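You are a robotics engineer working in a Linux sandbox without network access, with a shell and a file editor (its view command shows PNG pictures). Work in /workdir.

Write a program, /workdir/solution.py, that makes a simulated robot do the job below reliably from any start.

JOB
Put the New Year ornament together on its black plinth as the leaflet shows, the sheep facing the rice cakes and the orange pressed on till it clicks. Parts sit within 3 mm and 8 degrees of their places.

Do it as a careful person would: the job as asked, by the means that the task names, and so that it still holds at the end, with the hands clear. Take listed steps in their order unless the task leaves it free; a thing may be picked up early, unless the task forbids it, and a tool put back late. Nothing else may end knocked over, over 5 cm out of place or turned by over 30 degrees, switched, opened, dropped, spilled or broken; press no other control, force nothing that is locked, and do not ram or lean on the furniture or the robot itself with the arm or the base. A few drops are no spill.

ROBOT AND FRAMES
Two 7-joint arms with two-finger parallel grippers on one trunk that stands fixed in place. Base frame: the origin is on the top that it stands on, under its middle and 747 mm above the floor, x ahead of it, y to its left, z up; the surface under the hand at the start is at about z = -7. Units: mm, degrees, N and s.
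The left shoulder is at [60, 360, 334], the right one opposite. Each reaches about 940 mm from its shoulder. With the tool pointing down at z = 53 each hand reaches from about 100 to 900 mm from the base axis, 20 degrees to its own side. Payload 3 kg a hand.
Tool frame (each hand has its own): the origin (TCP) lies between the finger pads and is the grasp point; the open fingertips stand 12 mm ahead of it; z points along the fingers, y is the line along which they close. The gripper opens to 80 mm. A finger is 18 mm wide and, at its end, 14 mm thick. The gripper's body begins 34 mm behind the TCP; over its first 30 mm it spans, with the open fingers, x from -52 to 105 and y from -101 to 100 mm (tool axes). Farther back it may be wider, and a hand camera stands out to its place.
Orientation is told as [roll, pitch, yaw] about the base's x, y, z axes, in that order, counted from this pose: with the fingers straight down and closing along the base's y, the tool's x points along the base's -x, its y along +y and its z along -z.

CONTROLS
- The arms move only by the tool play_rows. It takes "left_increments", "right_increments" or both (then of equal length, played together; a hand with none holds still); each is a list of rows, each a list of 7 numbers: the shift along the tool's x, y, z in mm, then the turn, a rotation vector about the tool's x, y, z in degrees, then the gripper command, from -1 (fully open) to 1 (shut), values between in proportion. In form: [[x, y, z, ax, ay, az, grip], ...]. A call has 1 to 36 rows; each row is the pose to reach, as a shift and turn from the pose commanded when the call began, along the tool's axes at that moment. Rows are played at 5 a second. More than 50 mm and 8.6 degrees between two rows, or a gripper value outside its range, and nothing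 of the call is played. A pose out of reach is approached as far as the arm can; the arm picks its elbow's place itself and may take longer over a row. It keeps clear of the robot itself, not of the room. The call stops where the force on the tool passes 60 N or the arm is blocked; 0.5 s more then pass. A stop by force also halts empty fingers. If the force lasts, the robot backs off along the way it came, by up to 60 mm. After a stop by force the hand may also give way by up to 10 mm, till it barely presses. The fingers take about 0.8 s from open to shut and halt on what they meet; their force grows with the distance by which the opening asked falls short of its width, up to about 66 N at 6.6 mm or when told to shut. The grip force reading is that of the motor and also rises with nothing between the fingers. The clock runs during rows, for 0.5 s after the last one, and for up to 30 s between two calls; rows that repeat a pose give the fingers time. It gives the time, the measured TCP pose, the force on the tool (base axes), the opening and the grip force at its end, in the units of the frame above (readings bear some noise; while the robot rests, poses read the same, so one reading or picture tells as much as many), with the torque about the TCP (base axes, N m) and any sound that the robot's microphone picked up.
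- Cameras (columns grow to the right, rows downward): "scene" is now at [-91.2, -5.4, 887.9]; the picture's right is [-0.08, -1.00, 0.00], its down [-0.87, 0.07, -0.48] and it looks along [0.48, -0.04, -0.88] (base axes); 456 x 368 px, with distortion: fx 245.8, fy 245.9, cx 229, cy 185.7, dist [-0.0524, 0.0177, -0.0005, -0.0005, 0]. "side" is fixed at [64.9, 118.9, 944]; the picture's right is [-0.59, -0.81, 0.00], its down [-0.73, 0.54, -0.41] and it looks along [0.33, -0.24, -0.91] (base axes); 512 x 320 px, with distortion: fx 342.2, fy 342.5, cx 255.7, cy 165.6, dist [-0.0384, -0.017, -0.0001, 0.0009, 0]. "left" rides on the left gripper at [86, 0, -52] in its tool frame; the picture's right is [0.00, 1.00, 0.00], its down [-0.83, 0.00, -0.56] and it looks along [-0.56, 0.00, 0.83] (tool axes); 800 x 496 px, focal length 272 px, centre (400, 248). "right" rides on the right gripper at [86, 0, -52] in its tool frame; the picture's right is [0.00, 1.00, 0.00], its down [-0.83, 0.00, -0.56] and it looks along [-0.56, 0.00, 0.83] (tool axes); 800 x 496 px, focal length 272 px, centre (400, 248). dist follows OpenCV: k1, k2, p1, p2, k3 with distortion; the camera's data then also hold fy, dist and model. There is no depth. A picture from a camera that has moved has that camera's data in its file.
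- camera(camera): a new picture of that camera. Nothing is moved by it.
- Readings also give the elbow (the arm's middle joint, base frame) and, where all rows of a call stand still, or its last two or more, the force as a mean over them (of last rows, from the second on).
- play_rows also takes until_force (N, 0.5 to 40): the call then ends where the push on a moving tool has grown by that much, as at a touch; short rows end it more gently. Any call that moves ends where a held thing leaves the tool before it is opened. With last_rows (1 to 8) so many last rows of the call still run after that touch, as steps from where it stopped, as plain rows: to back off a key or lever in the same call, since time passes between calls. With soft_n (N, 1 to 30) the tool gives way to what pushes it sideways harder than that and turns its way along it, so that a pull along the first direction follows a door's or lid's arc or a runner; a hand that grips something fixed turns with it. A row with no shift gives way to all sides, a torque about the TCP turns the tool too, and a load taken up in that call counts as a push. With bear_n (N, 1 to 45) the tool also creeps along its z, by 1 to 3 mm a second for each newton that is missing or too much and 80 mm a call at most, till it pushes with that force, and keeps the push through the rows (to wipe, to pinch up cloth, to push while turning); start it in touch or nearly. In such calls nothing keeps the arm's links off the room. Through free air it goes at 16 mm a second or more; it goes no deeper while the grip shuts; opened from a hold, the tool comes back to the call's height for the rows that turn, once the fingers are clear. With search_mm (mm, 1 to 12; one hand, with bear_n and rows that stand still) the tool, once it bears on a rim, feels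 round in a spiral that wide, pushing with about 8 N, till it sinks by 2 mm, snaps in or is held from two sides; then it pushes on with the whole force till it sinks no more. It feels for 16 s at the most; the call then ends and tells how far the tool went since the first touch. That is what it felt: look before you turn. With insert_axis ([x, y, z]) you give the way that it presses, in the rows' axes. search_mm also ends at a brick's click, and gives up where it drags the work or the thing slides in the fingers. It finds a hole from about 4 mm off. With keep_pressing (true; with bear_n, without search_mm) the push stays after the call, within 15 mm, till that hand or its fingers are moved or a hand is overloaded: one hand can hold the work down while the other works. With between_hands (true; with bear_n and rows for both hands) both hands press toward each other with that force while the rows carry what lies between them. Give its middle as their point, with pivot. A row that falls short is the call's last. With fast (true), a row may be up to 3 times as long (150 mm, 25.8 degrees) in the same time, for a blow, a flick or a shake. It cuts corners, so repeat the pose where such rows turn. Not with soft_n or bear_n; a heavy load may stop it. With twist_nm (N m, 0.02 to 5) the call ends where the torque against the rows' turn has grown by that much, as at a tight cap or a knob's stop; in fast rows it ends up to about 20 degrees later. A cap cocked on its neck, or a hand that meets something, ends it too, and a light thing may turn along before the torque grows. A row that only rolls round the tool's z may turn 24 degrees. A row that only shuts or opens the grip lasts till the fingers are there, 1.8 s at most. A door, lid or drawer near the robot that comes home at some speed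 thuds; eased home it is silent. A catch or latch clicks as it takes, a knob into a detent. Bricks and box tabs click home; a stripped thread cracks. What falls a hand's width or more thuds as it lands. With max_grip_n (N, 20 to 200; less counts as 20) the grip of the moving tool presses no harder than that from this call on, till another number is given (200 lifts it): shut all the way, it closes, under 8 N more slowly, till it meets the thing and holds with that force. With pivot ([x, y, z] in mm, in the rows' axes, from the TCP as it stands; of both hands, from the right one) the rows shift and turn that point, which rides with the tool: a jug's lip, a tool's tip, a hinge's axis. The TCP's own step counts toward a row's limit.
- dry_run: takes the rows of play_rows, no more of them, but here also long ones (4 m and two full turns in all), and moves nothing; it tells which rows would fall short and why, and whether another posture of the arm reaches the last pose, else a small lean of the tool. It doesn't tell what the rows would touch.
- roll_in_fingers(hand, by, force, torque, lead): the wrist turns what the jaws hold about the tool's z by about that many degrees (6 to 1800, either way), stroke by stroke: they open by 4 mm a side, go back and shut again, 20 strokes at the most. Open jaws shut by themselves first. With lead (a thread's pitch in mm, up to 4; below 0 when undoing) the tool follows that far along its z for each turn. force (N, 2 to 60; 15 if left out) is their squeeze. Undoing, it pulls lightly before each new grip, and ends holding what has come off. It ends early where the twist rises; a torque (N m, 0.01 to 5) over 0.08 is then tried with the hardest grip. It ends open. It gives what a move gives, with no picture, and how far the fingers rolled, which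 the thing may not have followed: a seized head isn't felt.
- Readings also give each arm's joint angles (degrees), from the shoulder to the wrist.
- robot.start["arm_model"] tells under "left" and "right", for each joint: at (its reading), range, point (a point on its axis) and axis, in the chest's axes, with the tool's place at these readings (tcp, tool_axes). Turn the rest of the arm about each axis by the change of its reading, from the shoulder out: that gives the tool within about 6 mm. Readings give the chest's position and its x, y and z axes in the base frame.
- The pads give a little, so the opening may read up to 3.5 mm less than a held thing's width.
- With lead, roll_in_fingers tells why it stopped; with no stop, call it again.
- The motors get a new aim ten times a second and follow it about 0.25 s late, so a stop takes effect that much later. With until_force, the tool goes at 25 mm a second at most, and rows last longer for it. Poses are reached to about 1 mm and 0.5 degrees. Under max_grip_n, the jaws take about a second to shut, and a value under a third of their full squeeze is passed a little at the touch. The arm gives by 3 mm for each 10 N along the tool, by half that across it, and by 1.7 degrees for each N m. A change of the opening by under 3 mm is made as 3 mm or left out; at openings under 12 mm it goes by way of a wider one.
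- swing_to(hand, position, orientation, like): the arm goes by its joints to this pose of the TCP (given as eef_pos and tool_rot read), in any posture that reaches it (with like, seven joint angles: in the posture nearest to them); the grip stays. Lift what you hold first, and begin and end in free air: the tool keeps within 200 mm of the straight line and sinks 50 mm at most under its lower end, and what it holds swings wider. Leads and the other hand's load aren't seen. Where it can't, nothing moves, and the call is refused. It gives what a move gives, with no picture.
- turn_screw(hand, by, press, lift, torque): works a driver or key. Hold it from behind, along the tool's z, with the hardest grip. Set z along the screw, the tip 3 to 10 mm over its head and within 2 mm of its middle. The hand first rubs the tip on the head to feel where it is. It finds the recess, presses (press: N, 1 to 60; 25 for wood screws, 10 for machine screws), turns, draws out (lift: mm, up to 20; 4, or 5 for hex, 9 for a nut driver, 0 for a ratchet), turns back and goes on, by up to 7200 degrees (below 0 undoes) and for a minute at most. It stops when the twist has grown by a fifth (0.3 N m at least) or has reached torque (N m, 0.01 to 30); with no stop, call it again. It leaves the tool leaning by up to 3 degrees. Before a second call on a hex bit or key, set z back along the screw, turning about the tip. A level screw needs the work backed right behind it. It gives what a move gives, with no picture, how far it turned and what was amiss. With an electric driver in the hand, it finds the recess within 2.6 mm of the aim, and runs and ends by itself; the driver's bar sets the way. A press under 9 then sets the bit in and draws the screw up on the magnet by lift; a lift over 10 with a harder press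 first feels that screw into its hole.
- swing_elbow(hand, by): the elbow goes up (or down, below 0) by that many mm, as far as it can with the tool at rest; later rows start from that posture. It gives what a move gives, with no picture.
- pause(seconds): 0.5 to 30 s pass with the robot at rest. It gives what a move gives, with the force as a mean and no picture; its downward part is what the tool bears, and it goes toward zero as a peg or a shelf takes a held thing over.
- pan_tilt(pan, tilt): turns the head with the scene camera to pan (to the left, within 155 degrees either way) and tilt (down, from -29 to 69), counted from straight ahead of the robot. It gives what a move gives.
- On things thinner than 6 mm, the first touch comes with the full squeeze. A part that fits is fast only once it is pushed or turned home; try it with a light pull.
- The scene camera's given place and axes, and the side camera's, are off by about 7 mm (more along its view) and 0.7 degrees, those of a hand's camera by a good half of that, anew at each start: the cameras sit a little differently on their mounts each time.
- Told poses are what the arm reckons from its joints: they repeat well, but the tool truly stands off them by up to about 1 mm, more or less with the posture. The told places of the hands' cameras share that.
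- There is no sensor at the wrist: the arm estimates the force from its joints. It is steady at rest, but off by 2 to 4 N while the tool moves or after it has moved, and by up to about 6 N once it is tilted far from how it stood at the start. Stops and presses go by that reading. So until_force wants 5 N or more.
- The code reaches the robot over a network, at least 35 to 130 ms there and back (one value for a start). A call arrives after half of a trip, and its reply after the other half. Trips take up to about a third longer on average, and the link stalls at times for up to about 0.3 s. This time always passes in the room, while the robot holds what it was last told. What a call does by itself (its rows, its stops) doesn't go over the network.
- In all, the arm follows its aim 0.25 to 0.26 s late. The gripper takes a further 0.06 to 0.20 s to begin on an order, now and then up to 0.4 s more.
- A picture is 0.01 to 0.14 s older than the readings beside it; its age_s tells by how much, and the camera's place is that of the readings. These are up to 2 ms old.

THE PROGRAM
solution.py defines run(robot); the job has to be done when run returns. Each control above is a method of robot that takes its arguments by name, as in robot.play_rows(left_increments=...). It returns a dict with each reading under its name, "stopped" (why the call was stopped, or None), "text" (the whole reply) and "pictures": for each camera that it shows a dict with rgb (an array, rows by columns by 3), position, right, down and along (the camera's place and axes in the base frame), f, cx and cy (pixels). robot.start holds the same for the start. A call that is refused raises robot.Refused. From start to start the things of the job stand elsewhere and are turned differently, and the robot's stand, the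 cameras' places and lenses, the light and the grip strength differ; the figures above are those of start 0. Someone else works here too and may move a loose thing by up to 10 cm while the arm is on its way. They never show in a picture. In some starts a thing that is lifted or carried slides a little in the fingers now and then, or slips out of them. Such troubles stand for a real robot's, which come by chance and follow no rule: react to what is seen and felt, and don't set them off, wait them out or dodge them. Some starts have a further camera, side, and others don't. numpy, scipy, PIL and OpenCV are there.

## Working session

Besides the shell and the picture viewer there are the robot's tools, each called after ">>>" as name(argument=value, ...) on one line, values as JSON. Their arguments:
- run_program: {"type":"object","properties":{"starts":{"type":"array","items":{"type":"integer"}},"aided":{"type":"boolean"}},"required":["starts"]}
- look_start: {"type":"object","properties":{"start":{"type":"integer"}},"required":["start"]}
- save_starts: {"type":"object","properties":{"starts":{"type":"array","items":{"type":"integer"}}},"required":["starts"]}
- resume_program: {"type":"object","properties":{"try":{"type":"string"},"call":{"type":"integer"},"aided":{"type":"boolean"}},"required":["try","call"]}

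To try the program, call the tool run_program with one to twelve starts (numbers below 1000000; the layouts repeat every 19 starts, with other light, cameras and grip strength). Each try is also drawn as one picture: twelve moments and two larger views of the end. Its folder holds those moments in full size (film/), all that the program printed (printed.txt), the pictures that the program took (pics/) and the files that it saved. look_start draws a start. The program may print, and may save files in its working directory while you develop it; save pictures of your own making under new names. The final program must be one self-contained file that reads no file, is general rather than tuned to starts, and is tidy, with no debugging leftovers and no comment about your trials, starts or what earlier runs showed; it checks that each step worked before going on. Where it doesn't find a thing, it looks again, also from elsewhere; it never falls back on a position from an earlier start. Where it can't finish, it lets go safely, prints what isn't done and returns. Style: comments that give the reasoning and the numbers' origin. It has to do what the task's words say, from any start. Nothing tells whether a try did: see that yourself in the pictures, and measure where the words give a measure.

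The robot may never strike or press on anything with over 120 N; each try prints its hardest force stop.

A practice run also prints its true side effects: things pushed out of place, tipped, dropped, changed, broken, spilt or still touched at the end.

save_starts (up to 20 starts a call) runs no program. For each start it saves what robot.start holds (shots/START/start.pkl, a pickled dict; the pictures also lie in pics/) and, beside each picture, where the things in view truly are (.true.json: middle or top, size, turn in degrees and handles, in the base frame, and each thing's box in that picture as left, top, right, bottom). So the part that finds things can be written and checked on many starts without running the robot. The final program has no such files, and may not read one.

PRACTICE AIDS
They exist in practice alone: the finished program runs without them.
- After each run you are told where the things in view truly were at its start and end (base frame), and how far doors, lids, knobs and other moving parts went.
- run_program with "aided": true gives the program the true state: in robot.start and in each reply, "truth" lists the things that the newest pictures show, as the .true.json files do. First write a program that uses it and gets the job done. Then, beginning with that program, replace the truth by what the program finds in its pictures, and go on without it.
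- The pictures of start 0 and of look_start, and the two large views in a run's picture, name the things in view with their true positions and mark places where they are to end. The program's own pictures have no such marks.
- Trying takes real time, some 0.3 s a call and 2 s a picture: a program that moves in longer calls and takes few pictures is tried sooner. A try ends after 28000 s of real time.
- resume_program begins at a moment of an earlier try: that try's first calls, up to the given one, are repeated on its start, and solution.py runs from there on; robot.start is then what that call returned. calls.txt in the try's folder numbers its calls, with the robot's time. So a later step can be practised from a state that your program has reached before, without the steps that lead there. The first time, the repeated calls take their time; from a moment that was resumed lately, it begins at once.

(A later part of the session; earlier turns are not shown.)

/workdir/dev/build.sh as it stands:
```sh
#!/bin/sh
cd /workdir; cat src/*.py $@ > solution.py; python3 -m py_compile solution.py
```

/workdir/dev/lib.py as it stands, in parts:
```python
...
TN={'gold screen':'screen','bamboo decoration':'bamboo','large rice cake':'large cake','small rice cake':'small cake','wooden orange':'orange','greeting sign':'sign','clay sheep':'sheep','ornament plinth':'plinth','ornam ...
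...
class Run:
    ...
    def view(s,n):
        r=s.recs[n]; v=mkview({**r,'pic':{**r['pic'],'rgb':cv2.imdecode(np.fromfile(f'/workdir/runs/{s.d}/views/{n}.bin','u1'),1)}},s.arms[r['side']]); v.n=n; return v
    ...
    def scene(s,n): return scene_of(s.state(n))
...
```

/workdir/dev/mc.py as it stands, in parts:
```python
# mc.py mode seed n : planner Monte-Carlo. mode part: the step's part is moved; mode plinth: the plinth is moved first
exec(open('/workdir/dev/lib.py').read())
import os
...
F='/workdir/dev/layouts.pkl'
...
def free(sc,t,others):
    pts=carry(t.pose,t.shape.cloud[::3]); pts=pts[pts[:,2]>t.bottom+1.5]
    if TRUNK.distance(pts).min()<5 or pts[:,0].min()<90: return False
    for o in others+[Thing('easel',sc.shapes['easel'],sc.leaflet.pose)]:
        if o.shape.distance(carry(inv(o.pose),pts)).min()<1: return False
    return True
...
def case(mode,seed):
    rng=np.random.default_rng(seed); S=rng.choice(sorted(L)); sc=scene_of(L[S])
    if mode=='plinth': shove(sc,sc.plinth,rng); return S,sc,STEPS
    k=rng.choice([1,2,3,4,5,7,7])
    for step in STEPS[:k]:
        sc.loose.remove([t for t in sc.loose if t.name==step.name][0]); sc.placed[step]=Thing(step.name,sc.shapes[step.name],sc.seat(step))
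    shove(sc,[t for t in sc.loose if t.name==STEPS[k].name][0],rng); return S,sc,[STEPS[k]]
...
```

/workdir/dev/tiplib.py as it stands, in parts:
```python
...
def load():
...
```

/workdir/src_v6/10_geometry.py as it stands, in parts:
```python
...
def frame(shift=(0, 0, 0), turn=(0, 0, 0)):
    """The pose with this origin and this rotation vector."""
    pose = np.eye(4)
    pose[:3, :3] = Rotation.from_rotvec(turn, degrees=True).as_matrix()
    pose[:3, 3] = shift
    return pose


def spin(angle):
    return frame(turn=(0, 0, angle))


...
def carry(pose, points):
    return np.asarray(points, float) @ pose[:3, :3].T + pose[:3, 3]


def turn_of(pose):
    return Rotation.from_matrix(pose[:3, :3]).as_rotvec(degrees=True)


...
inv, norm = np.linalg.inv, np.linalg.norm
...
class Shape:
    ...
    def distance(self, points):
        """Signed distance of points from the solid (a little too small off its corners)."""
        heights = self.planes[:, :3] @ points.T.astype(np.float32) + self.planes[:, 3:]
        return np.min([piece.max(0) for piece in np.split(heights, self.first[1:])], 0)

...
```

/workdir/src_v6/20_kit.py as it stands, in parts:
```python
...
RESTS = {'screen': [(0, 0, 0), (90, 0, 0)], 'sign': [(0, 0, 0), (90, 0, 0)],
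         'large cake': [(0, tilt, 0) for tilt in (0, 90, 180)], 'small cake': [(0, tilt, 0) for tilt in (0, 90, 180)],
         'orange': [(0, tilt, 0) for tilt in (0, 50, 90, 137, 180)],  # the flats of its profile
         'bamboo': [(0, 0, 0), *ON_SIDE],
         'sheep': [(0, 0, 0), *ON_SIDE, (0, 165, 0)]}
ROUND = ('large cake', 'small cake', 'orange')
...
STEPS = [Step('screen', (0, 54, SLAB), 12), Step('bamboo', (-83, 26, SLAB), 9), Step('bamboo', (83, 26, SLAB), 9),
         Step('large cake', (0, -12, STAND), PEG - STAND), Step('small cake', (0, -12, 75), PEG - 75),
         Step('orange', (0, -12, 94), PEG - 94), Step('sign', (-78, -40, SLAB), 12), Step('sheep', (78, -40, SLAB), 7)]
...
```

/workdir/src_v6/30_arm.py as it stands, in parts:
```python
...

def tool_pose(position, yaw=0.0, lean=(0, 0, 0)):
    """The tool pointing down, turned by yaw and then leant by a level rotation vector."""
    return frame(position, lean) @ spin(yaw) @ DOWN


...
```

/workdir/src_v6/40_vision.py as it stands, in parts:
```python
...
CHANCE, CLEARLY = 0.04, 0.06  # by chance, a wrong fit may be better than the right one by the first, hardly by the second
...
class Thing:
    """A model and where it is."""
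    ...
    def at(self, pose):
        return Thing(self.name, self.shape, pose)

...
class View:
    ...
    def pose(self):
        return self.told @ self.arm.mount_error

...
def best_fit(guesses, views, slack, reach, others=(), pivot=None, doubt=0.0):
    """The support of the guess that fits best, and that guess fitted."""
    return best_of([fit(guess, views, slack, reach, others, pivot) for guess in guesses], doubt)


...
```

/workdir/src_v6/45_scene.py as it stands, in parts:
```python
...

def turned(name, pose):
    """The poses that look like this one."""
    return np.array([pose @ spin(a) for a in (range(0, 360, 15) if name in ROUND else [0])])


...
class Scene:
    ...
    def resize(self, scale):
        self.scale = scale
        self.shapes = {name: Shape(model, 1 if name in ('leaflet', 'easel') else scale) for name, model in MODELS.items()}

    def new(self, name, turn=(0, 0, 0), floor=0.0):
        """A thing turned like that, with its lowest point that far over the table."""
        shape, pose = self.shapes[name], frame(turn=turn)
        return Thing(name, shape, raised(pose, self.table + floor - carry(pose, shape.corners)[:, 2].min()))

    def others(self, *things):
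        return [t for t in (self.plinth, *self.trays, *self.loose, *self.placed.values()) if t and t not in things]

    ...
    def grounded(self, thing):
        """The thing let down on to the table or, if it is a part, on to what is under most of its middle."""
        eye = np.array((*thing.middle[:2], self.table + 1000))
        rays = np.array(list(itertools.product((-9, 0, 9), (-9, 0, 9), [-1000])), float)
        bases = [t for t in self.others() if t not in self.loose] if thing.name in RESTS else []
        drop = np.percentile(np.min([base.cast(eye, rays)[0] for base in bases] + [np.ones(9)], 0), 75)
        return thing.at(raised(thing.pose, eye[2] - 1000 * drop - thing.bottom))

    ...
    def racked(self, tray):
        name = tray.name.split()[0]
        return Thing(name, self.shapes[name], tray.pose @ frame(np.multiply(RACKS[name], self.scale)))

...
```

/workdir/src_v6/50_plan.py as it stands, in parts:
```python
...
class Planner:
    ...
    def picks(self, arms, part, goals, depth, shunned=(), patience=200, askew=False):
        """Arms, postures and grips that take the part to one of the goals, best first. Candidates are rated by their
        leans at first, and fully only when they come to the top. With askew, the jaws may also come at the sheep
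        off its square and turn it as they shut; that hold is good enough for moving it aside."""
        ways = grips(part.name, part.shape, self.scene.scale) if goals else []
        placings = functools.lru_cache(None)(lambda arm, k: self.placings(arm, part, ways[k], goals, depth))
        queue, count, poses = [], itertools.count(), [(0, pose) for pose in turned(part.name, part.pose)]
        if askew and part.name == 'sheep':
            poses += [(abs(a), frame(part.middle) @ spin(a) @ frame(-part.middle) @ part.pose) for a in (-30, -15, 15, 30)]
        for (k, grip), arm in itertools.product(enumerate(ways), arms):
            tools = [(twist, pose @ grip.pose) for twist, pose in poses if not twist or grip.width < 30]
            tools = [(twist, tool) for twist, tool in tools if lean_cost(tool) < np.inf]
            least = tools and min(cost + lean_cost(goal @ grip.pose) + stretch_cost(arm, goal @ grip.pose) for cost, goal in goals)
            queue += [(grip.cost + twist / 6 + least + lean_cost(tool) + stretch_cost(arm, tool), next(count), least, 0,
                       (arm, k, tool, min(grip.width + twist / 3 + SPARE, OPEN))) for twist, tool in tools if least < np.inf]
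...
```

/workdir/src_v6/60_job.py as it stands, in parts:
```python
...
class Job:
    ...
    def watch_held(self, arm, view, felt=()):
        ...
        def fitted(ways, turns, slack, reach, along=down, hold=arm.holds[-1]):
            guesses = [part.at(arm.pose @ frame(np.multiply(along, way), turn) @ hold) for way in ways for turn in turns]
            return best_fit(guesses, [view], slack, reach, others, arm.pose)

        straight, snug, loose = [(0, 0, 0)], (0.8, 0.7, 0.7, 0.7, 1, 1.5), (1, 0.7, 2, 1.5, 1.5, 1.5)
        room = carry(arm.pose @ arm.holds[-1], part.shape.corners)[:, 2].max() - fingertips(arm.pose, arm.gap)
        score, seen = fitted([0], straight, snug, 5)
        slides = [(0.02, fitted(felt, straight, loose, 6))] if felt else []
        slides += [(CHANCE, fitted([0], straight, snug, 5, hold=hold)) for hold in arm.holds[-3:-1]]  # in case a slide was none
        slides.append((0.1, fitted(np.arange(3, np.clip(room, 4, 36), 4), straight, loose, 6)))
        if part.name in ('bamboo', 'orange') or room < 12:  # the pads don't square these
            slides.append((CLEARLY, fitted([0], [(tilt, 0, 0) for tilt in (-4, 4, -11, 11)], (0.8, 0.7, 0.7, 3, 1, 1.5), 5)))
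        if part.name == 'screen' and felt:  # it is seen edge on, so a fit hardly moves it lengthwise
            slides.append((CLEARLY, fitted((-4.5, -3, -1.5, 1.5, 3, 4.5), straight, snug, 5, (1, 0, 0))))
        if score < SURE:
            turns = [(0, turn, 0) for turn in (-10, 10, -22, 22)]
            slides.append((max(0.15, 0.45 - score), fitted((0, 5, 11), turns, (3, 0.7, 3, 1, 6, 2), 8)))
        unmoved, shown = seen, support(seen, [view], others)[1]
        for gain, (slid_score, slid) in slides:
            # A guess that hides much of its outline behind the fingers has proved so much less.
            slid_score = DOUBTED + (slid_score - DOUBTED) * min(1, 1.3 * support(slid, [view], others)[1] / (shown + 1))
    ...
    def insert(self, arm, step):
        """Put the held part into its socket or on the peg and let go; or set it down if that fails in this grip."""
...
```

```bash
cd /workdir; export OMP_NUM_THREADS=1 OPENBLAS_NUM_THREADS=1; python3 - <<'EOF'
import sys; sys.path.insert(0,'/workdir/dev'); from ed import *
sub(SCE,'''def turned(name, pose):
    """The poses that look like this one."""
    return np.array([pose @ spin(a) for a in (range(0, 360, 15) if name in ROUND else [0])])''','''def turned(name, pose, step=15):
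    """The poses that look like this one."""
    return np.array([pose @ spin(a) for a in (range(0, 360, step) if name in ROUND else [0])])''')
sub(PLA,"turned(part.name, part.pose)]","turned(part.name, part.pose, 6)]")
sub('/workdir/dev/mc.py',"    if mode=='plinth':","""    if mode=='new':
        U=rng.uniform; sc.resize(U(.925,1)); sc.leaflet=sc.new('leaflet').at(frame((U(515,595),U(-105,100),sc.table))@spin(U(-107,-75))); F=sc.leaflet.pose@spin(90)
        while True:
            sc.plinth=Thing('plinth',sc.shapes['plinth'],F@frame((U(-335,-220),U(-35,48),0))@spin(U(0,360))); sc.loose=[]
            sc.trays=[Thing(n,sc.shapes[n],F@frame((U(-245,-205),s*rng.normal(255,30),0))@spin(rng.normal(0,9)-90*(U()<.85))) for n,s in(('screen tray',-1),('sign tray',1))]
            if all(free(sc,t,sc.others(t)) and min(t.distance(o) for o in sc.others(t))>15 for t in sc.others()): break
        sc.loose=[sc.racked(t) for t in sc.trays]+[Thing(n,sc.shapes[n],t.pose@frame(np.array(p)*sc.scale)) for n,t,p in zip(('small cake','large cake'),sc.trays,((-45,-50,6),(40,-45,6)))]
        for n,t in ('bamboo',0),('bamboo',1),('orange',1),('sheep',0):
            turn=RESTS[n][rng.integers(1,len(RESTS[n]))] if U()<.04 else (0,0,0)
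            while True:
                p=sc.new(n,turn); p=sc.grounded(p.at(sc.trays[t].pose@frame((U(-150,150),U(-135,135),0))@spin(U(0,360))@p.pose))
                if free(sc,p,sc.others()) and min(p.distance(o) for o in sc.loose+[sc.plinth])>15 and p.bottom<sc.table+8: break
            sc.loose.append(p)
        return 0,sc,STEPS
    if mode=='plinth':""")
EOF
dev/build.sh dev/trace.py; timeout 560 python3 dev/mc.py new 'range(40)'
```

```text
0 L16 plinth [285. 115.] 17 ok 1
1 L11 plinth [280. -51.] 83 ok 2
2 L16 plinth [285. 115.] 17 ok 2
3 L16 plinth [285. 115.] 17 ok 2
4 L14 plinth [270. -15.] -177 ok 5
5 L14 plinth [270. -15.] -177 ok 4
6 L9 plinth [250. -52.] 103 ok 1
7 L18 plinth [ 294. -125.] 102 ok 1
8 L14 plinth [270. -15.] -177 ok 4
9 L9 plinth [250. -52.] 103 ok 2
10 L15 plinth [274.  43.] -3 ok 3
11 L2 plinth [287. -88.] 165 ok 2
12 L13 plinth [240. -75.] -145 ok 2
13 L17 plinth [ 311. -102.] 113 sheep [ 322. -539.] [she] 80
14 L2 plinth [287. -88.] 165 sheep [ 238. -189.] [she] 92
15 L17 plinth [ 311. -102.] 113 ok 1
16 L12 plinth [261.  -6.] -127 ok 1
17 L15 plinth [274.  43.] -3 ok 3
18 L17 plinth [ 311. -102.] 113 ok 5
19 L12 plinth [261.  -6.] -127 ok 4
20 L17 plinth [ 311. -102.] 113 ok 2
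21 L4 plinth [318.   1.] 164 ok 2
22 L15 plinth [274.  43.] -3 ok 7
23 L0 plinth [353. -97.] 7 ok 1
24 L7 plinth [278. -16.] 172 ok 4
25 L11 plinth [280. -51.] 83 ok 2
26 L16 plinth [285. 115.] 17 ok 1
27 L0 plinth [353. -97.] 7 ok 1
28 L13 plinth [240. -75.] -145 ok 2
29 L18 plinth [ 294. -125.] 102 ok 2
30 L1 plinth [216.  79.] 108 bamboo [247. 437.] [bam] 69
31 L12 plinth [261.  -6.] -127 ok 2
32 L17 plinth [ 311. -102.] 113 ok 2
33 L17 plinth [ 311. -102.] 113 ok 1
34 L0 plinth [353. -97.] 7 ok 3
35 L1 plinth [216.  79.] 108 ok 4
36 L7 plinth [278. -16.] 172 ok 2
37 L2 plinth [287. -88.] 165 ok 2
38 L3 plinth [266. -59.] -150 ok 2
39 L18 plinth [ 294. -125.] 102 ok 1Traceback (most recent call last):
  File "<stdin>", line 8, in <module>
  File "/workdir/dev/ed.py", line 2, in sub
    f='/workdir/'+f; s=open(f).read(); assert s.count(a)==1,(f,a[:60],s.count(a)); open(f,'w').write(s.replace(a,b))
                       ~~~~^^^
FileNotFoundError: [Errno 2] No such file or directory: '/workdir//workdir/dev/mc.py'
```

```bash
cd /workdir; export OMP_NUM_THREADS=1 OPENBLAS_NUM_THREADS=1; python3 - <<'EOF'
import sys; sys.path.insert(0,'/workdir/dev'); from ed import *
sub('dev/mc.py',"    if mode=='plinth':","""    if mode=='new':
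        U=rng.uniform; sc.resize(U(.925,1)); sc.leaflet=sc.new('leaflet').at(frame((U(515,595),U(-105,100),sc.table))@spin(U(-107,-75))); F=sc.leaflet.pose@spin(90)
        while True:
            sc.plinth=Thing('plinth',sc.shapes['plinth'],F@frame((U(-335,-220),U(-35,48),0))@spin(U(0,360))); sc.loose=[]
            sc.trays=[Thing(n,sc.shapes[n],F@frame((U(-245,-205),s*rng.normal(255,30),0))@spin(rng.normal(0,9)-90*(U()<.85))) for n,s in(('screen tray',-1),('sign tray',1))]
            if all(free(sc,t,sc.others(t)) and min(t.distance(o) for o in sc.others(t))>15 for t in sc.others()): break
        sc.loose=[sc.racked(t) for t in sc.trays]+[Thing(n,sc.shapes[n],t.pose@frame(np.array(p)*sc.scale)) for n,t,p in zip(('small cake','large cake'),sc.trays,((-45,-50,6),(40,-45,6)))]
        for n,t in ('bamboo',0),('bamboo',1),('orange',1),('sheep',0):
            turn=RESTS[n][rng.integers(1,len(RESTS[n]))] if U()<.04 else (0,0,0)
            while True:
                p=sc.new(n,turn); p=sc.grounded(p.at(sc.trays[t].pose@frame((U(-150,150),U(-135,135),0))@spin(U(0,360))@p.pose))
                if free(sc,p,sc.others()) and min(p.distance(o) for o in sc.loose+[sc.plinth])>15 and p.bottom<sc.table+8: break
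            sc.loose.append(p)
        return 0,sc,STEPS
    if mode=='plinth':""")
EOF
timeout 570 python3 dev/mc.py new 'range(60)'; tail -9 /tmp/held_base.txt
```

```text
0 L0 plinth [ 289. -123.] -88 bamboo [346. 251.] [bam]; sheep [ 386. -241.] [she] 111
1 L0 plinth [246. 158.] 140 bamboo [362. 500.] [bam] 70
2 L0 plinth [ 330. -115.] 22 ok 12
3 L0 plinth [304.  88.] 44 sheep [ 289. -424.] [she] 118
4 L0 plinth [300. -69.] 65 ok 15
5 L0 plinth [256.  59.] 146 sheep [ 292. -190.] [she] 100
6 L0 plinth [ 230. -128.] -39 ok 10
7 L0 plinth [352. -12.] 178 ok 11
8 L0 plinth [240.  30.] 2 ok 20
9 L0 plinth [331.  67.] -24 ok 11
10 L0 plinth [262. -49.] -58 ok 15
11 L0 plinth [348. -49.] -123 bamboo [ 280. -438.] [bam] 34
12 L0 plinth [225. -17.] 36 ok 18
13 L0 plinth [365.  21.] -14 ok 12
4_start71 122 sheep score 0.17 true [-1.4  0.1  4.4] tilt 15 err [-1.7  0.1  4.3] est tilt 14 gap 19.1 BAD
screen 200 score pct [0.13 0.38 0.46 0.52] bad 13
bamboo 387 score pct [0.17 0.47 0.56 0.63] bad 20
large cake 185 score pct [0.21 0.31 0.43 0.52] bad 0
small cake 190 score pct [0.2  0.27 0.36 0.47] bad 0
orange 189 score pct [0.05 0.19 0.35 0.46] bad 6
sign 202 score pct [0.46 0.59 0.73 0.78] bad 9
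sheep 226 score pct [0.16 0.26 0.36 0.41] bad 18
790.5655546188354
```

```bash
cd /workdir; export OMP_NUM_THREADS=1 OPENBLAS_NUM_THREADS=1; (nohup python3 dev/mc.py new 'range(14,150)' > /tmp/mc_new.txt 2>&1 &); grep BAD /tmp/held_base.txt | sed -E 's/ +/ /g; s/ BAD//; s/_start/_/' | cut -c1-130
```

```text
9_21 72 sign score 0.70 true [-1.9 1.5 -0.4] tilt 0 err [-1.8 1.6 -0.8] est tilt 1 gap 5.0
9_21 75 sign score 0.77 true [-2. 0.2 -0.3] tilt 0 err [-2.2 1. -0.6] est tilt 0 gap 5.0
9_29 28 bamboo score 0.69 true [ 1.2 -0.9 -2.2] tilt 1 err [ 1.2 -0.9 -2.4] est tilt 1 gap 18.2
9_29 29 bamboo score 0.66 true [ 0.8 -0.4 -2.2] tilt 1 err [ 0.8 -0.4 -2.5] est tilt 0 gap 18.2
9_29 30 bamboo score 0.67 true [ 0.2 -0.2 -2.7] tilt 1 err [ 0.3 -0.3 -2.8] est tilt 0 gap 18.2
9_29 31 bamboo score 0.68 true [ 0.9 -0.8 -2.2] tilt 1 err [ 0.9 -0.7 -2.5] est tilt 0 gap 18.2
9_29 68 orange score 0.58 true [ 0.7 -0. -2.5] tilt 0 err [ 0.8 0. -2.4] est tilt 0 gap 27.4
9_29 69 orange score 0.61 true [ 0.1 0.2 -2.8] tilt 0 err [ 0.6 -0. -2.5] est tilt 0 gap 27.4
0_30 81 sheep score 0.33 true [-1.3 -0.3 3.4] tilt 14 err [-2.1 -0.2 2.9] est tilt 14 gap 20.4
0_31 39 bamboo score 0.60 true [-0.4 -1.3 2.2] tilt 1 err [ 0.1 -1. 2.3] est tilt 0 gap 17.6
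0_31 81 sheep score 0.34 true [-0.3 0.1 5.9] tilt 12 err [0.2 0.4 2.7] est tilt 11 gap 20.5
0_31 82 sheep score 0.28 true [ 0.1 -0.7 6.3] tilt 12 err [ 0.3 -0.4 2.8] est tilt 11 gap 20.5
0_31 85 sheep score 0.25 true [-0.7 0.1 5.7] tilt 12 err [-0.2 0.3 2.6] est tilt 11 gap 20.5
0_34 39 bamboo score 0.63 true [-1.2 -0.2 2.7] tilt 0 err [-1.5 -0.2 2.2] est tilt 1 gap 17.6
0_34 40 bamboo score 0.61 true [-1.8 -0.6 2.7] tilt 0 err [-2.1 -0.3 2.2] est tilt 1 gap 17.6
0_34 41 bamboo score 0.63 true [-2.2 -0.5 2.7] tilt 1 err [-2.3 -0.3 2.2] est tilt 0 gap 17.6
0_36 24 screen score 0.40 true [-2.5 0.3 0.5] tilt 1 err [-2.5 0.6 0.2] est tilt 0 gap 5.7
0_36 72 sign score 0.74 true [-2.3 -0.8 1.9] tilt 1 err [-2.4 -0.5 2. ] est tilt 0 gap 4.9
0_36 74 sign score 0.80 true [-2.6 -1.2 1.7] tilt 1 err [-2.6 -1.2 1.9] est tilt 0 gap 4.9
0_36 75 sign score 0.78 true [-1.9 -0.8 1.5] tilt 1 err [-2. -0.9 1.6] est tilt 0 gap 4.9
0_37 20 screen score 0.39 true [-0.2 0.7 2.9] tilt 0 err [-0.1 0.9 2.7] est tilt 1 gap 5.7
0_37 31 bamboo score 0.65 true [ 0.9 -0.1 1.8] tilt 1 err [1.2 0.5 2.2] est tilt 0 gap 17.1
0_37 43 bamboo score 0.67 true [1.2 0.8 2.4] tilt 1 err [1. 0.9 2.3] est tilt 0 gap 17.1
0_37 44 bamboo score 0.67 true [0.8 0.5 2.4] tilt 0 err [0.8 0.9 2.3] est tilt 0 gap 17.1
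0_37 67 orange score 0.39 true [3.9 0.8 0.8] tilt 0 err [4.6 0.9 0.9] est tilt 0 gap 27.0
0_37 68 orange score 0.40 true [1.8 0.6 1.1] tilt 0 err [2.8 0.6 1. ] est tilt 0 gap 27.0
0_37 69 orange score 0.44 true [2.4 1. 0.5] tilt 0 err [3. 1. 0.6] est tilt 0 gap 27.0
0_37 70 orange score 0.39 true [2. 1.2 1.3] tilt 0 err [2.5 1. 1. ] est tilt 0 gap 27.0
0_37 75 sign score 0.70 true [3.6 0.6 0.1] tilt 0 err [3.4 0.7 0.1] est tilt 0 gap 5.7
0_37 76 sign score 0.59 true [ 2.8 -0.3 0.1] tilt 1 err [ 2.5 -0.5 0.4] est tilt 0 gap 5.7
0_37 78 sign score 0.50 true [ 2.8 -0.8 -0.8] tilt 1 err [ 2.5 -1.1 -0.8] est tilt 0 gap 5.7
0_37 100 sheep score 0.39 true [ 0.7 -0.6 2.5] tilt 14 err [ 0.8 -0.7 2.5] est tilt 14 gap 20.7
0_37 101 sheep score 0.42 true [-0.2 -0.4 2.6] tilt 13 err [-0.1 -0.4 2.6] est tilt 14 gap 20.7
0_40 24 screen score 0.31 true [-2.4 0.5 -0.8] tilt 1 err [-2.2 1.5 -0.8] est tilt 1 gap 5.8
0_40 158 screen score 0.54 true [-0.6 -0.3 0.1] tilt 1 err [ 1.8 -0.1 -2.1] est tilt 0 gap 5.8
0_40 161 screen score 0.47 true [-0.8 -0.7 -0.1] tilt 0 err [ 1.2 -0.4 -2.3] est tilt 1 gap 5.8
0_40 162 screen score 0.41 true [-0.8 -0.4 -0.2] tilt 0 err [ 1.2 -0.1 -2.4] est tilt 1 gap 5.8
0_40 175 bamboo score 0.59 true [ 1.8 0.5 -2.2] tilt 2 err [ 1.3 1. -2.4] est tilt 1 gap 18.0
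0_40 176 bamboo score 0.66 true [ 0.5 0.9 -1.9] tilt 1 err [-0.2 1.4 -2.2] est tilt 0 gap 18.0
0_40 177 bamboo score 0.65 true [ 0.9 1.2 -1.9] tilt 1 err [ 0.3 1.9 -2.3] est tilt 0 gap 18.0
0_40 178 bamboo score 0.65 true [ 1.4 0. -2.7] tilt 1 err [ 1. 0.8 -2.9] est tilt 0 gap 18.0
1_35 80 sheep score 0.28 true [-0.3 -0.4 3.1] tilt 14 err [-0.8 -0.5 2.7] est tilt 14 gap 19.4
1_35 81 sheep score 0.23 true [-0.7 -1.1 3.2] tilt 14 err [-1.4 -1.3 2.8] est tilt 14 gap 19.4
1_35 82 sheep score 0.23 true [-0.6 -1. 2.8] tilt 14 err [-1. -1. 2.3] est tilt 14 gap 19.4
1_40 20 screen score 0.54 true [-2.8 -0.1 1.8] tilt 0 err [-2.5 -0.4 1.9] est tilt 0 gap 5.8
1_40 21 screen score 0.33 true [-2.7 -0.5 1.1] tilt 0 err [-2.6 -0.6 1.1] est tilt 0 gap 5.8
1_40 22 screen score 0.40 true [-3.2 -0.5 2.1] tilt 0 err [-2.9 -0.6 2. ] est tilt 0 gap 5.8
1_40 23 screen score 0.26 true [-2.4 0.3 1.2] tilt 0 err [-2.3 0. 1.3] est tilt 1 gap 5.8
1_40 24 screen score 0.28 true [-3.1 0.3 0.9] tilt 0 err [-3. -0.2 1. ] est tilt 0 gap 5.8
1_40 25 screen score 0.31 true [-2.8 0.6 1.4] tilt 1 err [-3. 0.1 1.4] est tilt 0 gap 5.8
1_40 85 sign score 0.57 true [-1.6 -0.6 2.2] tilt 1 err [-1.1 -0.6 2.2] est tilt 0 gap 4.9
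1_42 85 sheep score 0.40 true [-1.8 -0.1 0.6] tilt 1 err [ 5.1 -0.5 -6.7] est tilt 1 gap 20.7
1_42 86 sheep score 0.40 true [-1.4 0.1 0.3] tilt 0 err [ 5.5 -0.1 -6.9] est tilt 1 gap 20.7
1_47 44 bamboo score 0.36 true [-2.3 -2.4 21.6] tilt 5 err [ 4.2 -1.9 -4.3] est tilt 1 gap 8.5
1_47 45 bamboo score 0.33 true [-3.1 -1.7 21.4] tilt 5 err [ 3.6 -1.1 -4.5] est tilt 0 gap 8.5
1_47 46 bamboo score 0.33 true [-3.3 -2.6 21.1] tilt 5 err [ 3.4 -1.8 -4.8] est tilt 0 gap 8.5
1_47 47 bamboo score 0.32 true [-2.5 -2.5 21.2] tilt 5 err [ 4.2 -1.9 -4.7] est tilt 0 gap 8.5
1_47 48 bamboo score 0.34 true [-1.7 -2.8 21.9] tilt 5 err [ 4.4 -0.1 -4.2] est tilt 3 gap 8.5
2_51 23 screen score 0.41 true [ 3.1 -0.8 -1.2] tilt 0 err [ 2.9 -0.6 -1.2] est tilt 0 gap 6.0
2_53 83 sheep score 0.21 true [-1.5 0.1 2.5] tilt 14 err [-1.5 0.2 2.2] est tilt 14 gap 20.7
2_53 84 sheep score 0.21 true [-1.8 0.5 1.8] tilt 14 err [-2. 0.8 1.4] est tilt 13 gap 20.7
4_71 118 sheep score 0.26 true [-2.1 -0.3 3.8] tilt 14 err [-2.2 -0.4 3.6] est tilt 14 gap 19.1
4_71 119 sheep score 0.19 true [-2.1 -0.5 4.2] tilt 14 err [-2.2 -0.5 4.1] est tilt 14 gap 19.1
4_71 120 sheep score 0.16 true [-1.8 0.1 4. ] tilt 15 err [-1.9 0.2 3.9] est tilt 14 gap 19.1
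4_71 121 sheep score 0.16 true [-2. -0.2 3.8] tilt 14 err [-2.2 -0.5 3.7] est tilt 14 gap 19.1
4_71 122 sheep score 0.17 true [-1.4 0.1 4.4] tilt 15 err [-1.7 0.1 4.3] est tilt 14 gap 19.1
```

```bash
cd /workdir; export OMP_NUM_THREADS=1 OPENBLAS_NUM_THREADS=1; cat > /tmp/a.py <<'EOF'
exec(open('/workdir/dev/lib.py').read())
import os
G=collections.defaultdict(list)
for d in sys.argv[1:]:
    R=Run(d); name=None
    for n,r in enumerate(R.recs):
        if not r['held']: name=None; continue
        if not os.path.exists(f'runs/{d}/views/{n}.bin'): continue
        if name is None: name=r['held'][0]; k=0; hold=r['held'][1]; base=None
        k+=1
        if k>4: continue
        sc=R.scene(n); part=Thing(name,sc.shapes[name],hold); v=R.view(n); v.held=[]; P=r['pose']; down=-P[2,:3]*(1,0,1)
        f=lambda ways,turns,slack,reach:best_fit([part.at(P@frame(down*w,(0,t,0))@hold) for w in ways for t in turns],[v],slack,reach,sc.others(),P)
        s0,t0=f([0],[0],(0.8,0.7,0.7,0.7,1,1.5),5); s1,t1=f([2.5],[-3,3],(1.2,.7,1.5,1,3,1.5),6)
        c=[t for t in r['truth'] or [] if TN.get(t['name'])==name]
        if not c: continue
        t=min(c,key=lambda t:norm(np.array(t['centre'])-P[:3,3])); loc=carry(inv(P),t['centre'])
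        if base is None: base=loc
        D=inv(P)@t1.pose@inv(hold); G[name].append(s1-s0)
        if s1-s0>0.05 and norm(loc-base)<7: print(d[2:],n,k,name,'%.2f +%.2f'%(s0,s1-s0),'est',(carry(inv(P),t1.middle)-part.middle)[::2].round(1),'%.0f'%turn_of(D)[1],'true since lift',(loc-base)[::2].round(1),flush=True)
for k,v in G.items(): print(k,np.percentile(v,[50,90,95]).round(3))
EOF
timeout 570 python3 /tmp/a.py $(cd runs; ls -d 020_start3[01] 02[124]_* ) | sed -E 's/ +/ /g; s/_start/_/'
```

```text
0_30 81 2 sheep 0.33 +0.10 est [-0.2 2.5] -1 true since lift [-1. 2.4]
0_30 82 3 sheep 0.22 +0.17 est [-0.3 2.3] -2 true since lift [-0.4 3.1]
0_30 83 4 sheep 0.27 +0.15 est [-0.1 2.2] -2 true since lift [-0.8 2. ]
0_31 81 2 sheep 0.15 +0.20 est [-0.3 3. ] -2 true since lift [1. 4.4]
0_31 82 3 sheep 0.11 +0.17 est [0. 3.3] -1 true since lift [1.4 4.8]
0_31 83 4 sheep 0.15 +0.11 est [-0.3 2.8] -2 true since lift [0.5 3.8]
1_35 30 3 bamboo 0.53 +0.06 est [-0.7 2. ] 1 true since lift [-1.9 -0.4]
1_35 37 2 bamboo 0.21 +0.35 est [0.9 2.3] -3 true since lift [1.4 2. ]
1_35 38 3 bamboo 0.18 +0.37 est [1.2 2.5] -2 true since lift [1.3 1.3]
1_35 39 4 bamboo 0.19 +0.36 est [1. 2.3] -2 true since lift [0.9 1.2]
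1_35 60 1 orange 0.58 +0.11 est [-1.2 0.9] -5 true since lift [0. 0.]
1_35 61 2 orange 0.39 +0.08 est [-1.1 2. ] -5 true since lift [-2.1 1.1]
1_35 63 4 orange 0.40 +0.06 est [-1.4 2.2] -4 true since lift [-2. 1.6]
1_35 80 2 sheep 0.28 +0.15 est [-0.1 2.2] -3 true since lift [0.6 1.9]
1_35 81 3 sheep 0.23 +0.17 est [-0. 2.2] -3 true since lift [0.2 2. ]
1_35 82 4 sheep 0.23 +0.16 est [-0.7 1.9] -4 true since lift [0.3 1.6]
1_40 23 4 screen 0.26 +0.06 est [0.2 1.5] 2 true since lift [ 0.4 -0.5]
1_40 40 3 bamboo 0.20 +0.30 est [2.1 1.8] 2 true since lift [1.6 2.5]
1_40 70 3 small cake 0.06 +0.65 est [-0.4 3.2] -1 true since lift [-1.3 2.8]
1_40 71 4 small cake 0.09 +0.35 est [-0.7 3. ] -0 true since lift [-1.7 2.4]
1_40 79 4 orange 0.27 +0.08 est [-1.4 1.5] -4 true since lift [-0.5 0.4]
1_41 59 3 small cake 0.05 +0.57 est [0.6 2.4] -1 true since lift [0.2 3. ]
1_41 60 4 small cake 0.05 +0.45 est [0.6 2.9] -1 true since lift [0.9 3. ]
1_41 83 2 sheep 0.33 +0.06 est [-0.7 1.6] -2 true since lift [-1.3 0.9]
1_44 30 2 bamboo 0.18 +0.49 est [0.1 2.8] 1 true since lift [0.5 2.7]
1_44 31 3 bamboo 0.54 +0.11 est [-0.1 2.5] 1 true since lift [-0.1 2.6]
1_44 32 4 bamboo 0.30 +0.32 est [-0. 2.7] 1 true since lift [-0.3 2.4]
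1_44 69 2 orange 0.32 +0.24 est [-1.9 1.8] -3 true since lift [-0.6 0.7]
1_44 70 3 orange 0.23 +0.21 est [-2. 1.9] -3 true since lift [-0.7 0.2]
1_44 71 4 orange 0.30 +0.18 est [-2.2 2.1] -4 true since lift [-0.1 0.5]
1_45 23 3 screen 0.34 +0.07 est [-0.9 2.4] -2 true since lift [0.3 0.1]
1_47 45 2 bamboo 0.16 +0.06 est [0.6 2.8] 4 true since lift [-0.8 -0.2]
1_47 46 3 bamboo 0.14 +0.06 est [0.5 2.8] 4 true since lift [-1. -0.5]
1_48 78 3 sheep 0.27 +0.10 est [-0.4 1.9] -1 true since lift [-1.4 1.5]
1_49 30 2 bamboo 0.31 +0.07 est [-1. 1.9] 2 true since lift [0. 0.]
1_49 32 4 bamboo 0.34 +0.09 est [-1. 1.6] 2 true since lift [ 0. -0.2]
2_51 63 2 orange 0.10 +0.30 est [-1.1 3.1] -6 true since lift [-0.4 3.5]
2_51 64 3 orange 0.04 +0.24 est [-0.1 2.6] -4 true since lift [0. 3.5]
2_51 65 4 orange 0.24 +0.08 est [-0.4 2.8] -3 true since lift [-0.6 2.9]
2_53 82 2 sheep 0.29 +0.14 est [-1.1 2.1] -3 true since lift [-0.3 1.5]
2_53 83 3 sheep 0.21 +0.15 est [-0.7 1.9] -4 true since lift [-0.6 2.5]
2_53 84 4 sheep 0.21 +0.15 est [-0.9 1.7] -4 true since lift [-1. 1.7]
2_56 21 2 screen 0.36 +0.27 est [0.8 1.8] 0 true since lift [ 0.7 -0.4]
2_56 22 3 screen 0.32 +0.13 est [-0.2 2.2] -1 true since lift [-0.4 -0.4]
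2_56 23 4 screen 0.44 +0.10 est [0.1 2.2] -0 true since lift [-0.2 -0.1]
2_59 45 1 bamboo 0.20 +0.06 est [-2.4 2.4] -5 true since lift [0. 0.]
2_59 46 2 bamboo 0.23 +0.18 est [1.1 1. ] -2 true since lift [ 0. -0.7]
2_60 62 2 orange 0.51 +0.08 est [-1.6 1.1] -5 true since lift [0.7 0.3]
2_62 63 3 orange 0.22 +0.24 est [-1.1 1.9] -3 true since lift [0.5 0.2]
4_65 32 4 bamboo 0.55 +0.05 est [-0.3 2. ] 1 true since lift [1.1 0.5]
4_65 54 2 small cake 0.03 +0.53 est [-0.3 3.2] -1 true since lift [-0.1 4.2]
4_65 55 3 small cake 0.04 +0.61 est [-0.1 3.1] -0 true since lift [0.3 4.3]
4_65 56 4 small cake 0.03 +0.49 est [-0.3 3.2] -0 true since lift [-0.2 4.1]
4_65 61 1 orange 0.48 +0.08 est [-2.1 1.5] -4 true since lift [0. 0.]
4_71 39 3 bamboo 0.37 +0.08 est [-0.7 2.2] 2 true since lift [-0.3 -0.1]
4_71 118 2 sheep 0.26 +0.15 est [-0.8 2.4] -4 true since lift [-1.4 3.4]
4_71 119 3 sheep 0.19 +0.12 est [-1.2 2.9] -4 true since lift [-1.4 3.8]
4_71 120 4 sheep 0.16 +0.11 est [-1.3 2.7] -4 true since lift [-1.1 3.6]
screen [-0.02 0.02 0.04]
bamboo [-0.05 0.02 0.06]
large cake [-0.02 0. 0.01]
small cake [-0.17 0. 0.36]
orange [-0.26 0.07 0.12]
sign [-0.05 -0.01 -0. ]
sheep [-0.06 0.1 0.15]
```

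```bash
cd /workdir; python3 - <<'EOF'
import sys; sys.path.insert(0,'/workdir/dev'); from ed import *
sub(JOB,"""        if part.name == 'screen' and felt:""","""        if part.name == 'sheep':  # it is held by its round back, and nods as it creeps down
            slides.append((CLEARLY, fitted([2.5], [(0, -3, 0), (0, 3, 0)], (1.2, 0.7, 1.5, 1, 3, 1.5), 6)))
        if part.name == 'screen' and felt:""")
import json,glob
for d in '023_start67','023_start68':
    L=[l.split() for l in open(f'runs/{d}/calls.txt')]; out=[]; 
    for l in L:
        if not l[0].isdigit() or int(l[0])<75: continue
        if l[-1]=='camera':
            f=glob.glob(f'runs/{d}/pics/{int(l[0]):03d}_*.json'); out.append(' %s(z%d) '%(l[0],json.load(open(f[0]))['position'][2]) if f else ' %s '%l[0])
        else: out.append(l[-1][0])
    print(d,''.join(out))
EOF
grep -h -A4 "> press " runs/024_start6[78]/trace.txt | cut -c1-220
```

```text
023_start67 dp 77(z201) dpsdp 83(z285)  84 p 86 pppp 91 dpp 95(z312) p 97 p 99 pppppp 106(z167) dpsdp 112 p 114 p 116(z246) pppp 121 dpp 125 p 127 p 129 pppppp 136 dppssssssdp 148 p 150 p 152 pppp 157 dpp 161(z204) p 163 p 165 pppppp 172 dppsdp 179(z147) p 181 p 183 pppp 188 dpp 192 p 194 p 196 pppppp 203 dppsdp 210(z158) p 212 p 214 pppp 219 dpp 223 p 225 p 227 ppppp 233 dppssssssssdp 247 p 249 p 251(z93) pppp 256 dppp 261 p 263 p 265 pppppp 272 dpsdp 278 p 280 p 282(z221) pppp 287 dpp 291(z121) p 293 p 295 pppppp 302 dppsssssssdp 315 p 317 p 319 pppp 324(z159) dpp 328(z268) p 330(z180) p 332(z161) pppppp 339(z209) dppsdpp 347 dpssss
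023_start68  75 dp 78 dp 81 dpsdp 87  88 p 90 pppp 95(z311) dppp 100 p 102 p 104 pppppp 111 dppsdp 118 p 120(z277) p 122(z184) pppp 127 dppp 132(z218) p 134 p 136 pppppp 143 dppsdp 150(z150) p 152 p 154 pppp 159 dpp 163 p 165 p 167 pppppp 174 dppsdp 181 p 183 dppp 188 dp 191(z173) dp 194 dpsdp 200 p 202 p 204 pppp 209(z217) dppp 214 p 216(z312) p 218 pppppp 225 dppssssssdp 237 p 239(z121) p 241 pppp 246(z211) dppp 251 p 253 p 255 pppppp 262 dpssssssdppp 275 p 277 p 279 pppp 284(z201) dppp 289 p 291 p 293 pppppp 300 dpssssdp 309 p 311 p 313 pppp 318 dppp 323 p 325 p 327 pppppp 334 dppsdp 341 p 343 p 345 pppp 350(z158) dpp 354 p 356 p 358 pppppp 365 dppp 370 dppp 375 dpss
 266  101      > press right (22)
 267  101      play r 2 [ 0.  0.  0. -0. -0.  0.  0.] {} | pos [210.5, -93.1, 108.1] F [-0.3, 2.8, 0.0] gap 39.3 0.0 |  
 269  101      > verify orange (view64)
 269  102        = watch_plinth view64 orange -> 0.77 plinth[224.4 -93.4  -8.2   0.    0.  -77.4]
 269  102        = misfit orange view64 -> [  -0.6   -0.4   -1.5 -158.3  177.4   29.7   -0. ] 
--
 277   98      > press right (22)
 278   98        play r 7 [ 0.  -0.  13.8 -0.  -0.   0.   1. ] {'until_force': 22} | pos [290.7, -53.1, 98.5] F [1.3, -1.3, 1.0] gap 26.6 52.2 | the force on the tool changed by as much as w ['heard: snap']
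 278   98        = feel [291.1 -52.7  86.1 158.   -0.1   0.3   0. ] 22 -> 12.41 
 279   98      play r 2 [-0.  -0.   0.  -0.  -0.   0.   0.1] {} | pos [291.7, -53.2, 98.3] F [1.2, -1.7, 0.3] gap 37.8 0.0 |  
 281   98      > verify orange (view65)
```

```bash
cd /workdir; cat > solution.py <<'EOF'
def run(robot):
    print([l for l in robot.start['text'].split('\n') if 'stop' in l or 'heard' in l or 'force' in l])
EOF
```

```text
(no output)
```

>>> resume_program(try="023_start67", call=269)

```text
start 67: the program ran to its end; ended at 408 s after 0 calls; force stops 1, the hardest at 60 N; side effects: newyear orange is still touched; picture: runs/025_start67/film.png
truly, at the start (base frame, mm): ornament plinth middle [225.0, -92.0, 43.0], turned -77.0 degrees; large rice cake middle [249.0, 115.0, 9.0], turned -66.0 degrees; small rice cake middle [299.0, -319.0, 7.0], turned -53.0 degrees; gold screen middle [430.0, -302.0, 55.0], turned -53.0 degrees; bamboo decoration middle [178.0, 89.0, 32.0], turned -77.0 degrees; bamboo decoration middle [441.0, -403.0, 32.0], turned -78.0 degrees; greeting sign middle [336.0, 154.0, 29.0], turned -66.0 degrees; clay sheep middle [369.0, -347.0, 17.0], turned 68.0 degrees; wooden orange middle [187.0, 197.0, 9.0], turned -166.0 degrees; ornament leaflet middle [542.0, -27.0, 124.0], turned -78.0 degrees; gold screen board middle [366.0, -325.0, 3.0], turned -53.0 degrees; rice cake board middle [274.0, 170.0, 3.0], turned -66.0 degrees; yuzu soap middle [536.0, 494.0, 11.0], turned -78.0 degrees
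truly, at the end (base frame, mm): ornament plinth middle [225.0, -93.0, 43.0], turned -77.0 degrees; large rice cake middle [213.0, -96.0, 55.0], turned -102.0 degrees; small rice cake middle [213.0, -96.0, 76.0], turned 42.0 degrees; gold screen middle [277.0, -80.0, 69.0], turned -77.0 degrees; bamboo decoration middle [268.0, -168.0, 52.0], turned -76.0 degrees; bamboo decoration middle [232.0, -6.0, 52.0], turned -79.0 degrees; greeting sign middle [336.0, 154.0, 29.0], turned -66.0 degrees; clay sheep middle [369.0, -347.0, 17.0], turned 68.0 degrees; wooden orange middle [213.0, -95.0, 98.0], turned 12.0 degrees; rice cake board middle [274.0, 170.0, 3.0], turned -66.0 degrees; gold screen board middle [365.0, -325.0, 3.0], turned -53.0 degrees; ornament leaflet middle [542.0, -27.0, 124.0], turned -78.0 degrees
['left_force: [-0.7, -0.5, -2.1]', 'left_grip_force: 0.0', 'right_force: [-1.6, 1.9, -1.6]', 'right_grip_force: 23.1', 'heard: snap', 'stops so far: 1, the hardest at 60 N', "stopped in row 8 (right hand): the force on the tool changed by as much as was asked; the commanded pose now lies on the row's line, as far along as the tool got"]
```

>>> resume_program(try="023_start67", call=268)

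```text
start 67: the program ran to its end; ended at 406 s after 0 calls; force stops 1, the hardest at 60 N; side effects: newyear orange is still touched; picture: runs/026_start67/film.png
truly, at the start (base frame, mm): ornament plinth middle [225.0, -92.0, 43.0], turned -77.0 degrees; large rice cake middle [249.0, 115.0, 9.0], turned -66.0 degrees; small rice cake middle [299.0, -319.0, 7.0], turned -53.0 degrees; gold screen middle [430.0, -302.0, 55.0], turned -53.0 degrees; bamboo decoration middle [178.0, 89.0, 32.0], turned -77.0 degrees; bamboo decoration middle [441.0, -403.0, 32.0], turned -78.0 degrees; greeting sign middle [336.0, 154.0, 29.0], turned -66.0 degrees; clay sheep middle [369.0, -347.0, 17.0], turned 68.0 degrees; wooden orange middle [187.0, 197.0, 9.0], turned -166.0 degrees; ornament leaflet middle [542.0, -27.0, 124.0], turned -78.0 degrees; gold screen board middle [366.0, -325.0, 3.0], turned -53.0 degrees; rice cake board middle [274.0, 170.0, 3.0], turned -66.0 degrees; yuzu soap middle [536.0, 494.0, 11.0], turned -78.0 degrees
truly, at the end (base frame, mm): ornament plinth middle [225.0, -92.0, 43.0], turned -77.0 degrees; large rice cake middle [213.0, -96.0, 55.0], turned -102.0 degrees; small rice cake middle [213.0, -95.0, 76.0], turned 42.0 degrees; gold screen middle [278.0, -80.0, 69.0], turned -77.0 degrees; bamboo decoration middle [268.0, -167.0, 52.0], turned -76.0 degrees; bamboo decoration middle [232.0, -6.0, 52.0], turned -79.0 degrees; greeting sign middle [336.0, 154.0, 29.0], turned -66.0 degrees; clay sheep middle [369.0, -347.0, 17.0], turned 68.0 degrees; wooden orange middle [214.0, -96.0, 110.0], turned 12.0 degrees; rice cake board middle [274.0, 170.0, 3.0], turned -66.0 degrees; gold screen board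 middle [365.0, -325.0, 3.0], turned -53.0 degrees; ornament leaflet middle [542.0, -27.0, 124.0], turned -78.0 degrees
['left_force: [-0.5, -0.6, -2.1]', 'left_grip_force: 0.0', 'right_force: [0.3, 2.8, 0.4]', 'right_grip_force: 23.1', 'stops so far: 1, the hardest at 60 N']
```

>>> resume_program(try="023_start67", call=172)

```text
start 67: the program ran to its end; ended at 269 s after 0 calls; force stops 1, the hardest at 60 N; side effects: none; picture: runs/027_start67/film.png
truly, at the start (base frame, mm): ornament plinth middle [225.0, -92.0, 43.0], turned -77.0 degrees; large rice cake middle [249.0, 115.0, 9.0], turned -66.0 degrees; small rice cake middle [299.0, -319.0, 7.0], turned -53.0 degrees; gold screen middle [430.0, -302.0, 55.0], turned -53.0 degrees; bamboo decoration middle [178.0, 89.0, 32.0], turned -77.0 degrees; bamboo decoration middle [441.0, -403.0, 32.0], turned -78.0 degrees; greeting sign middle [336.0, 154.0, 29.0], turned -66.0 degrees; clay sheep middle [369.0, -347.0, 17.0], turned 68.0 degrees; wooden orange middle [187.0, 197.0, 9.0], turned -166.0 degrees; ornament leaflet middle [542.0, -27.0, 124.0], turned -78.0 degrees; gold screen board middle [366.0, -325.0, 3.0], turned -53.0 degrees; rice cake board middle [274.0, 170.0, 3.0], turned -66.0 degrees; yuzu soap middle [536.0, 494.0, 11.0], turned -78.0 degrees
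truly, at the end (base frame, mm): ornament plinth middle [225.0, -92.0, 43.0], turned -77.0 degrees; large rice cake middle [249.0, 115.0, 9.0], turned -66.0 degrees; small rice cake middle [298.0, -320.0, 7.0], turned -53.0 degrees; gold screen middle [278.0, -80.0, 69.0], turned -77.0 degrees; bamboo decoration middle [268.0, -167.0, 52.0], turned -76.0 degrees; bamboo decoration middle [232.0, -6.0, 52.0], turned -79.0 degrees; greeting sign middle [336.0, 154.0, 29.0], turned -66.0 degrees; clay sheep middle [369.0, -348.0, 17.0], turned 68.0 degrees; wooden orange middle [187.0, 197.0, 9.0], turned -166.0 degrees; gold screen board middle [365.0, -325.0, 3.0], turned -53.0 degrees; ornament leaflet middle [542.0, -27.0, 124.0], turned -78.0 degrees; rice cake board middle [274.0, 170.0, 3.0], turned -66.0 degrees
[]
```

```bash
cd /workdir; awk '$1>84 && $1<270 {printf "%s%s:%.1f ", $1, substr($4,1,1), $2-t} {t=$2}' runs/023_start67/calls.txt; echo; cat /tmp/mc_new.txt | grep -v " ok "
```

```text
85p:1.1 86c:0.0 87p:1.0 88p:2.3 89p:1.2 90p:1.3 91c:0.1 92d:0.4 93p:1.2 94p:2.0 95c:0.0 96p:1.4 97c:0.1 98p:2.2 99c:0.0 100p:1.5 101p:0.8 102p:0.7 103p:2.4 104p:1.2 105p:1.5 106c:0.1 107d:2.4 108p:1.5 109s:1.7 110d:0.0 111p:2.0 112c:0.0 113p:1.0 114c:0.0 115p:1.4 116c:0.1 117p:1.7 118p:2.3 119p:1.2 120p:1.3 121c:0.1 122d:1.1 123p:1.6 124p:3.1 125c:0.0 126p:2.3 127c:0.1 128p:2.6 129c:0.0 130p:2.0 131p:0.8 132p:0.7 133p:2.0 134p:1.6 135p:1.5 136c:0.1 137d:1.7 138p:0.8 139p:1.8 140s:2.8 141s:3.5 142s:2.0 143s:3.0 144s:2.1 145s:2.9 146d:0.0 147p:2.1 148c:0.1 149p:0.8 150c:0.1 151p:1.5 152c:0.1 153p:1.5 154p:2.4 155p:1.0 156p:1.3 157c:0.1 158d:1.2 159p:1.3 160p:2.1 161c:0.1 162p:2.1 163c:0.1 164p:2.5 165c:0.1 166p:1.8 167p:0.7 168p:0.8 169p:2.0 170p:1.6 171p:1.5 172c:0.1 173d:4.2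 174p:0.7 175p:2.2 176s:1.6 177d:0.1 178p:1.9 179c:0.1 180p:1.0 181c:0.0 182p:1.1 183c:0.1 184p:0.8 185p:2.4 186p:1.3 187p:1.4 188c:0.1 189d:0.2 190p:1.2 191p:1.8 192c:0.0 193p:1.0 194c:0.0 195p:1.9 196c:0.1 197p:1.4 198p:0.7 199p:0.8 200p:6.5 201p:1.3 202p:1.6 203c:0.0 204d:0.6 205p:0.9 206p:2.3 207s:3.2 208d:0.1 209p:2.7 210c:0.1 211p:1.0 212c:0.0 213p:1.3 214c:0.0 215p:0.9 216p:2.4 217p:1.6 218p:1.4 219c:0.0 220d:0.3 221p:1.3 222p:3.0 223c:0.0 224p:1.3 225c:0.0 226p:1.9 227c:0.1 228p:1.4 229p:0.7 230p:4.0 231p:1.6 232p:1.5 233c:0.1 234d:16.1 235p:0.7 236p:2.4 237s:2.4 238s:2.3 239s:2.2 240s:2.2 241s:2.9 242s:2.3 243s:2.3 244s:2.8 245d:0.1 246p:2.2 247c:0.1 248p:1.0 249c:0.0 250p:1.3 251c:0.0 252p:0.9 253p:2.3 254p:1.4 255p:1.3 256c:0.1 257d:0.3 258p:1.1 259p:4.6 260p:2.0 261c:0.0 262p:1.0 263c:0.0 264p:2.0 265c:0.0 266p:1.2 267p:0.7 268p:0.8 269p:2.4 
14 L0 plinth [298.  83.] -99 bamboo [357. 426.] [bam][bam] 58
15 L0 plinth [ 212. -110.] 170 sheep [ 352. -366.] [she] 85
16 L0 plinth [234. -27.] -148 sheep [ 365. -124.] [she] 76
17 L0 plinth [297.  33.] -8 sheep [ 240. -347.] [she] 94
18 L0 plinth [ 290. -128.] -121 bamboo [122. 227.] [bam]; sheep [ 479. -502.] [she] 125
20 L0 plinth [227.  64.] 26 bamboo [ 206. -378.] [bam] 138
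21 L0 plinth [ 264. -124.] -13 sheep [ 463. -305.] [she] 76
22 L0 plinth [302.  73.] -61 sheep [ 406. -260.] [she] 85
25 L0 plinth [228.  50.] 13 bamboo [ 265. -318.] [bam] 81
28 L0 plinth [298.  25.] -21 sheep [ 357. -416.] [she] 111
34 L0 plinth [304.   9.] 138 sheep [ 217. -127.] [she] 82
35 L0 plinth [265. 172.] -47 bamboo [ 381. -266.] [bam]; sign [504. 398.] [sig][sig][sig][sig]NONE 169
```

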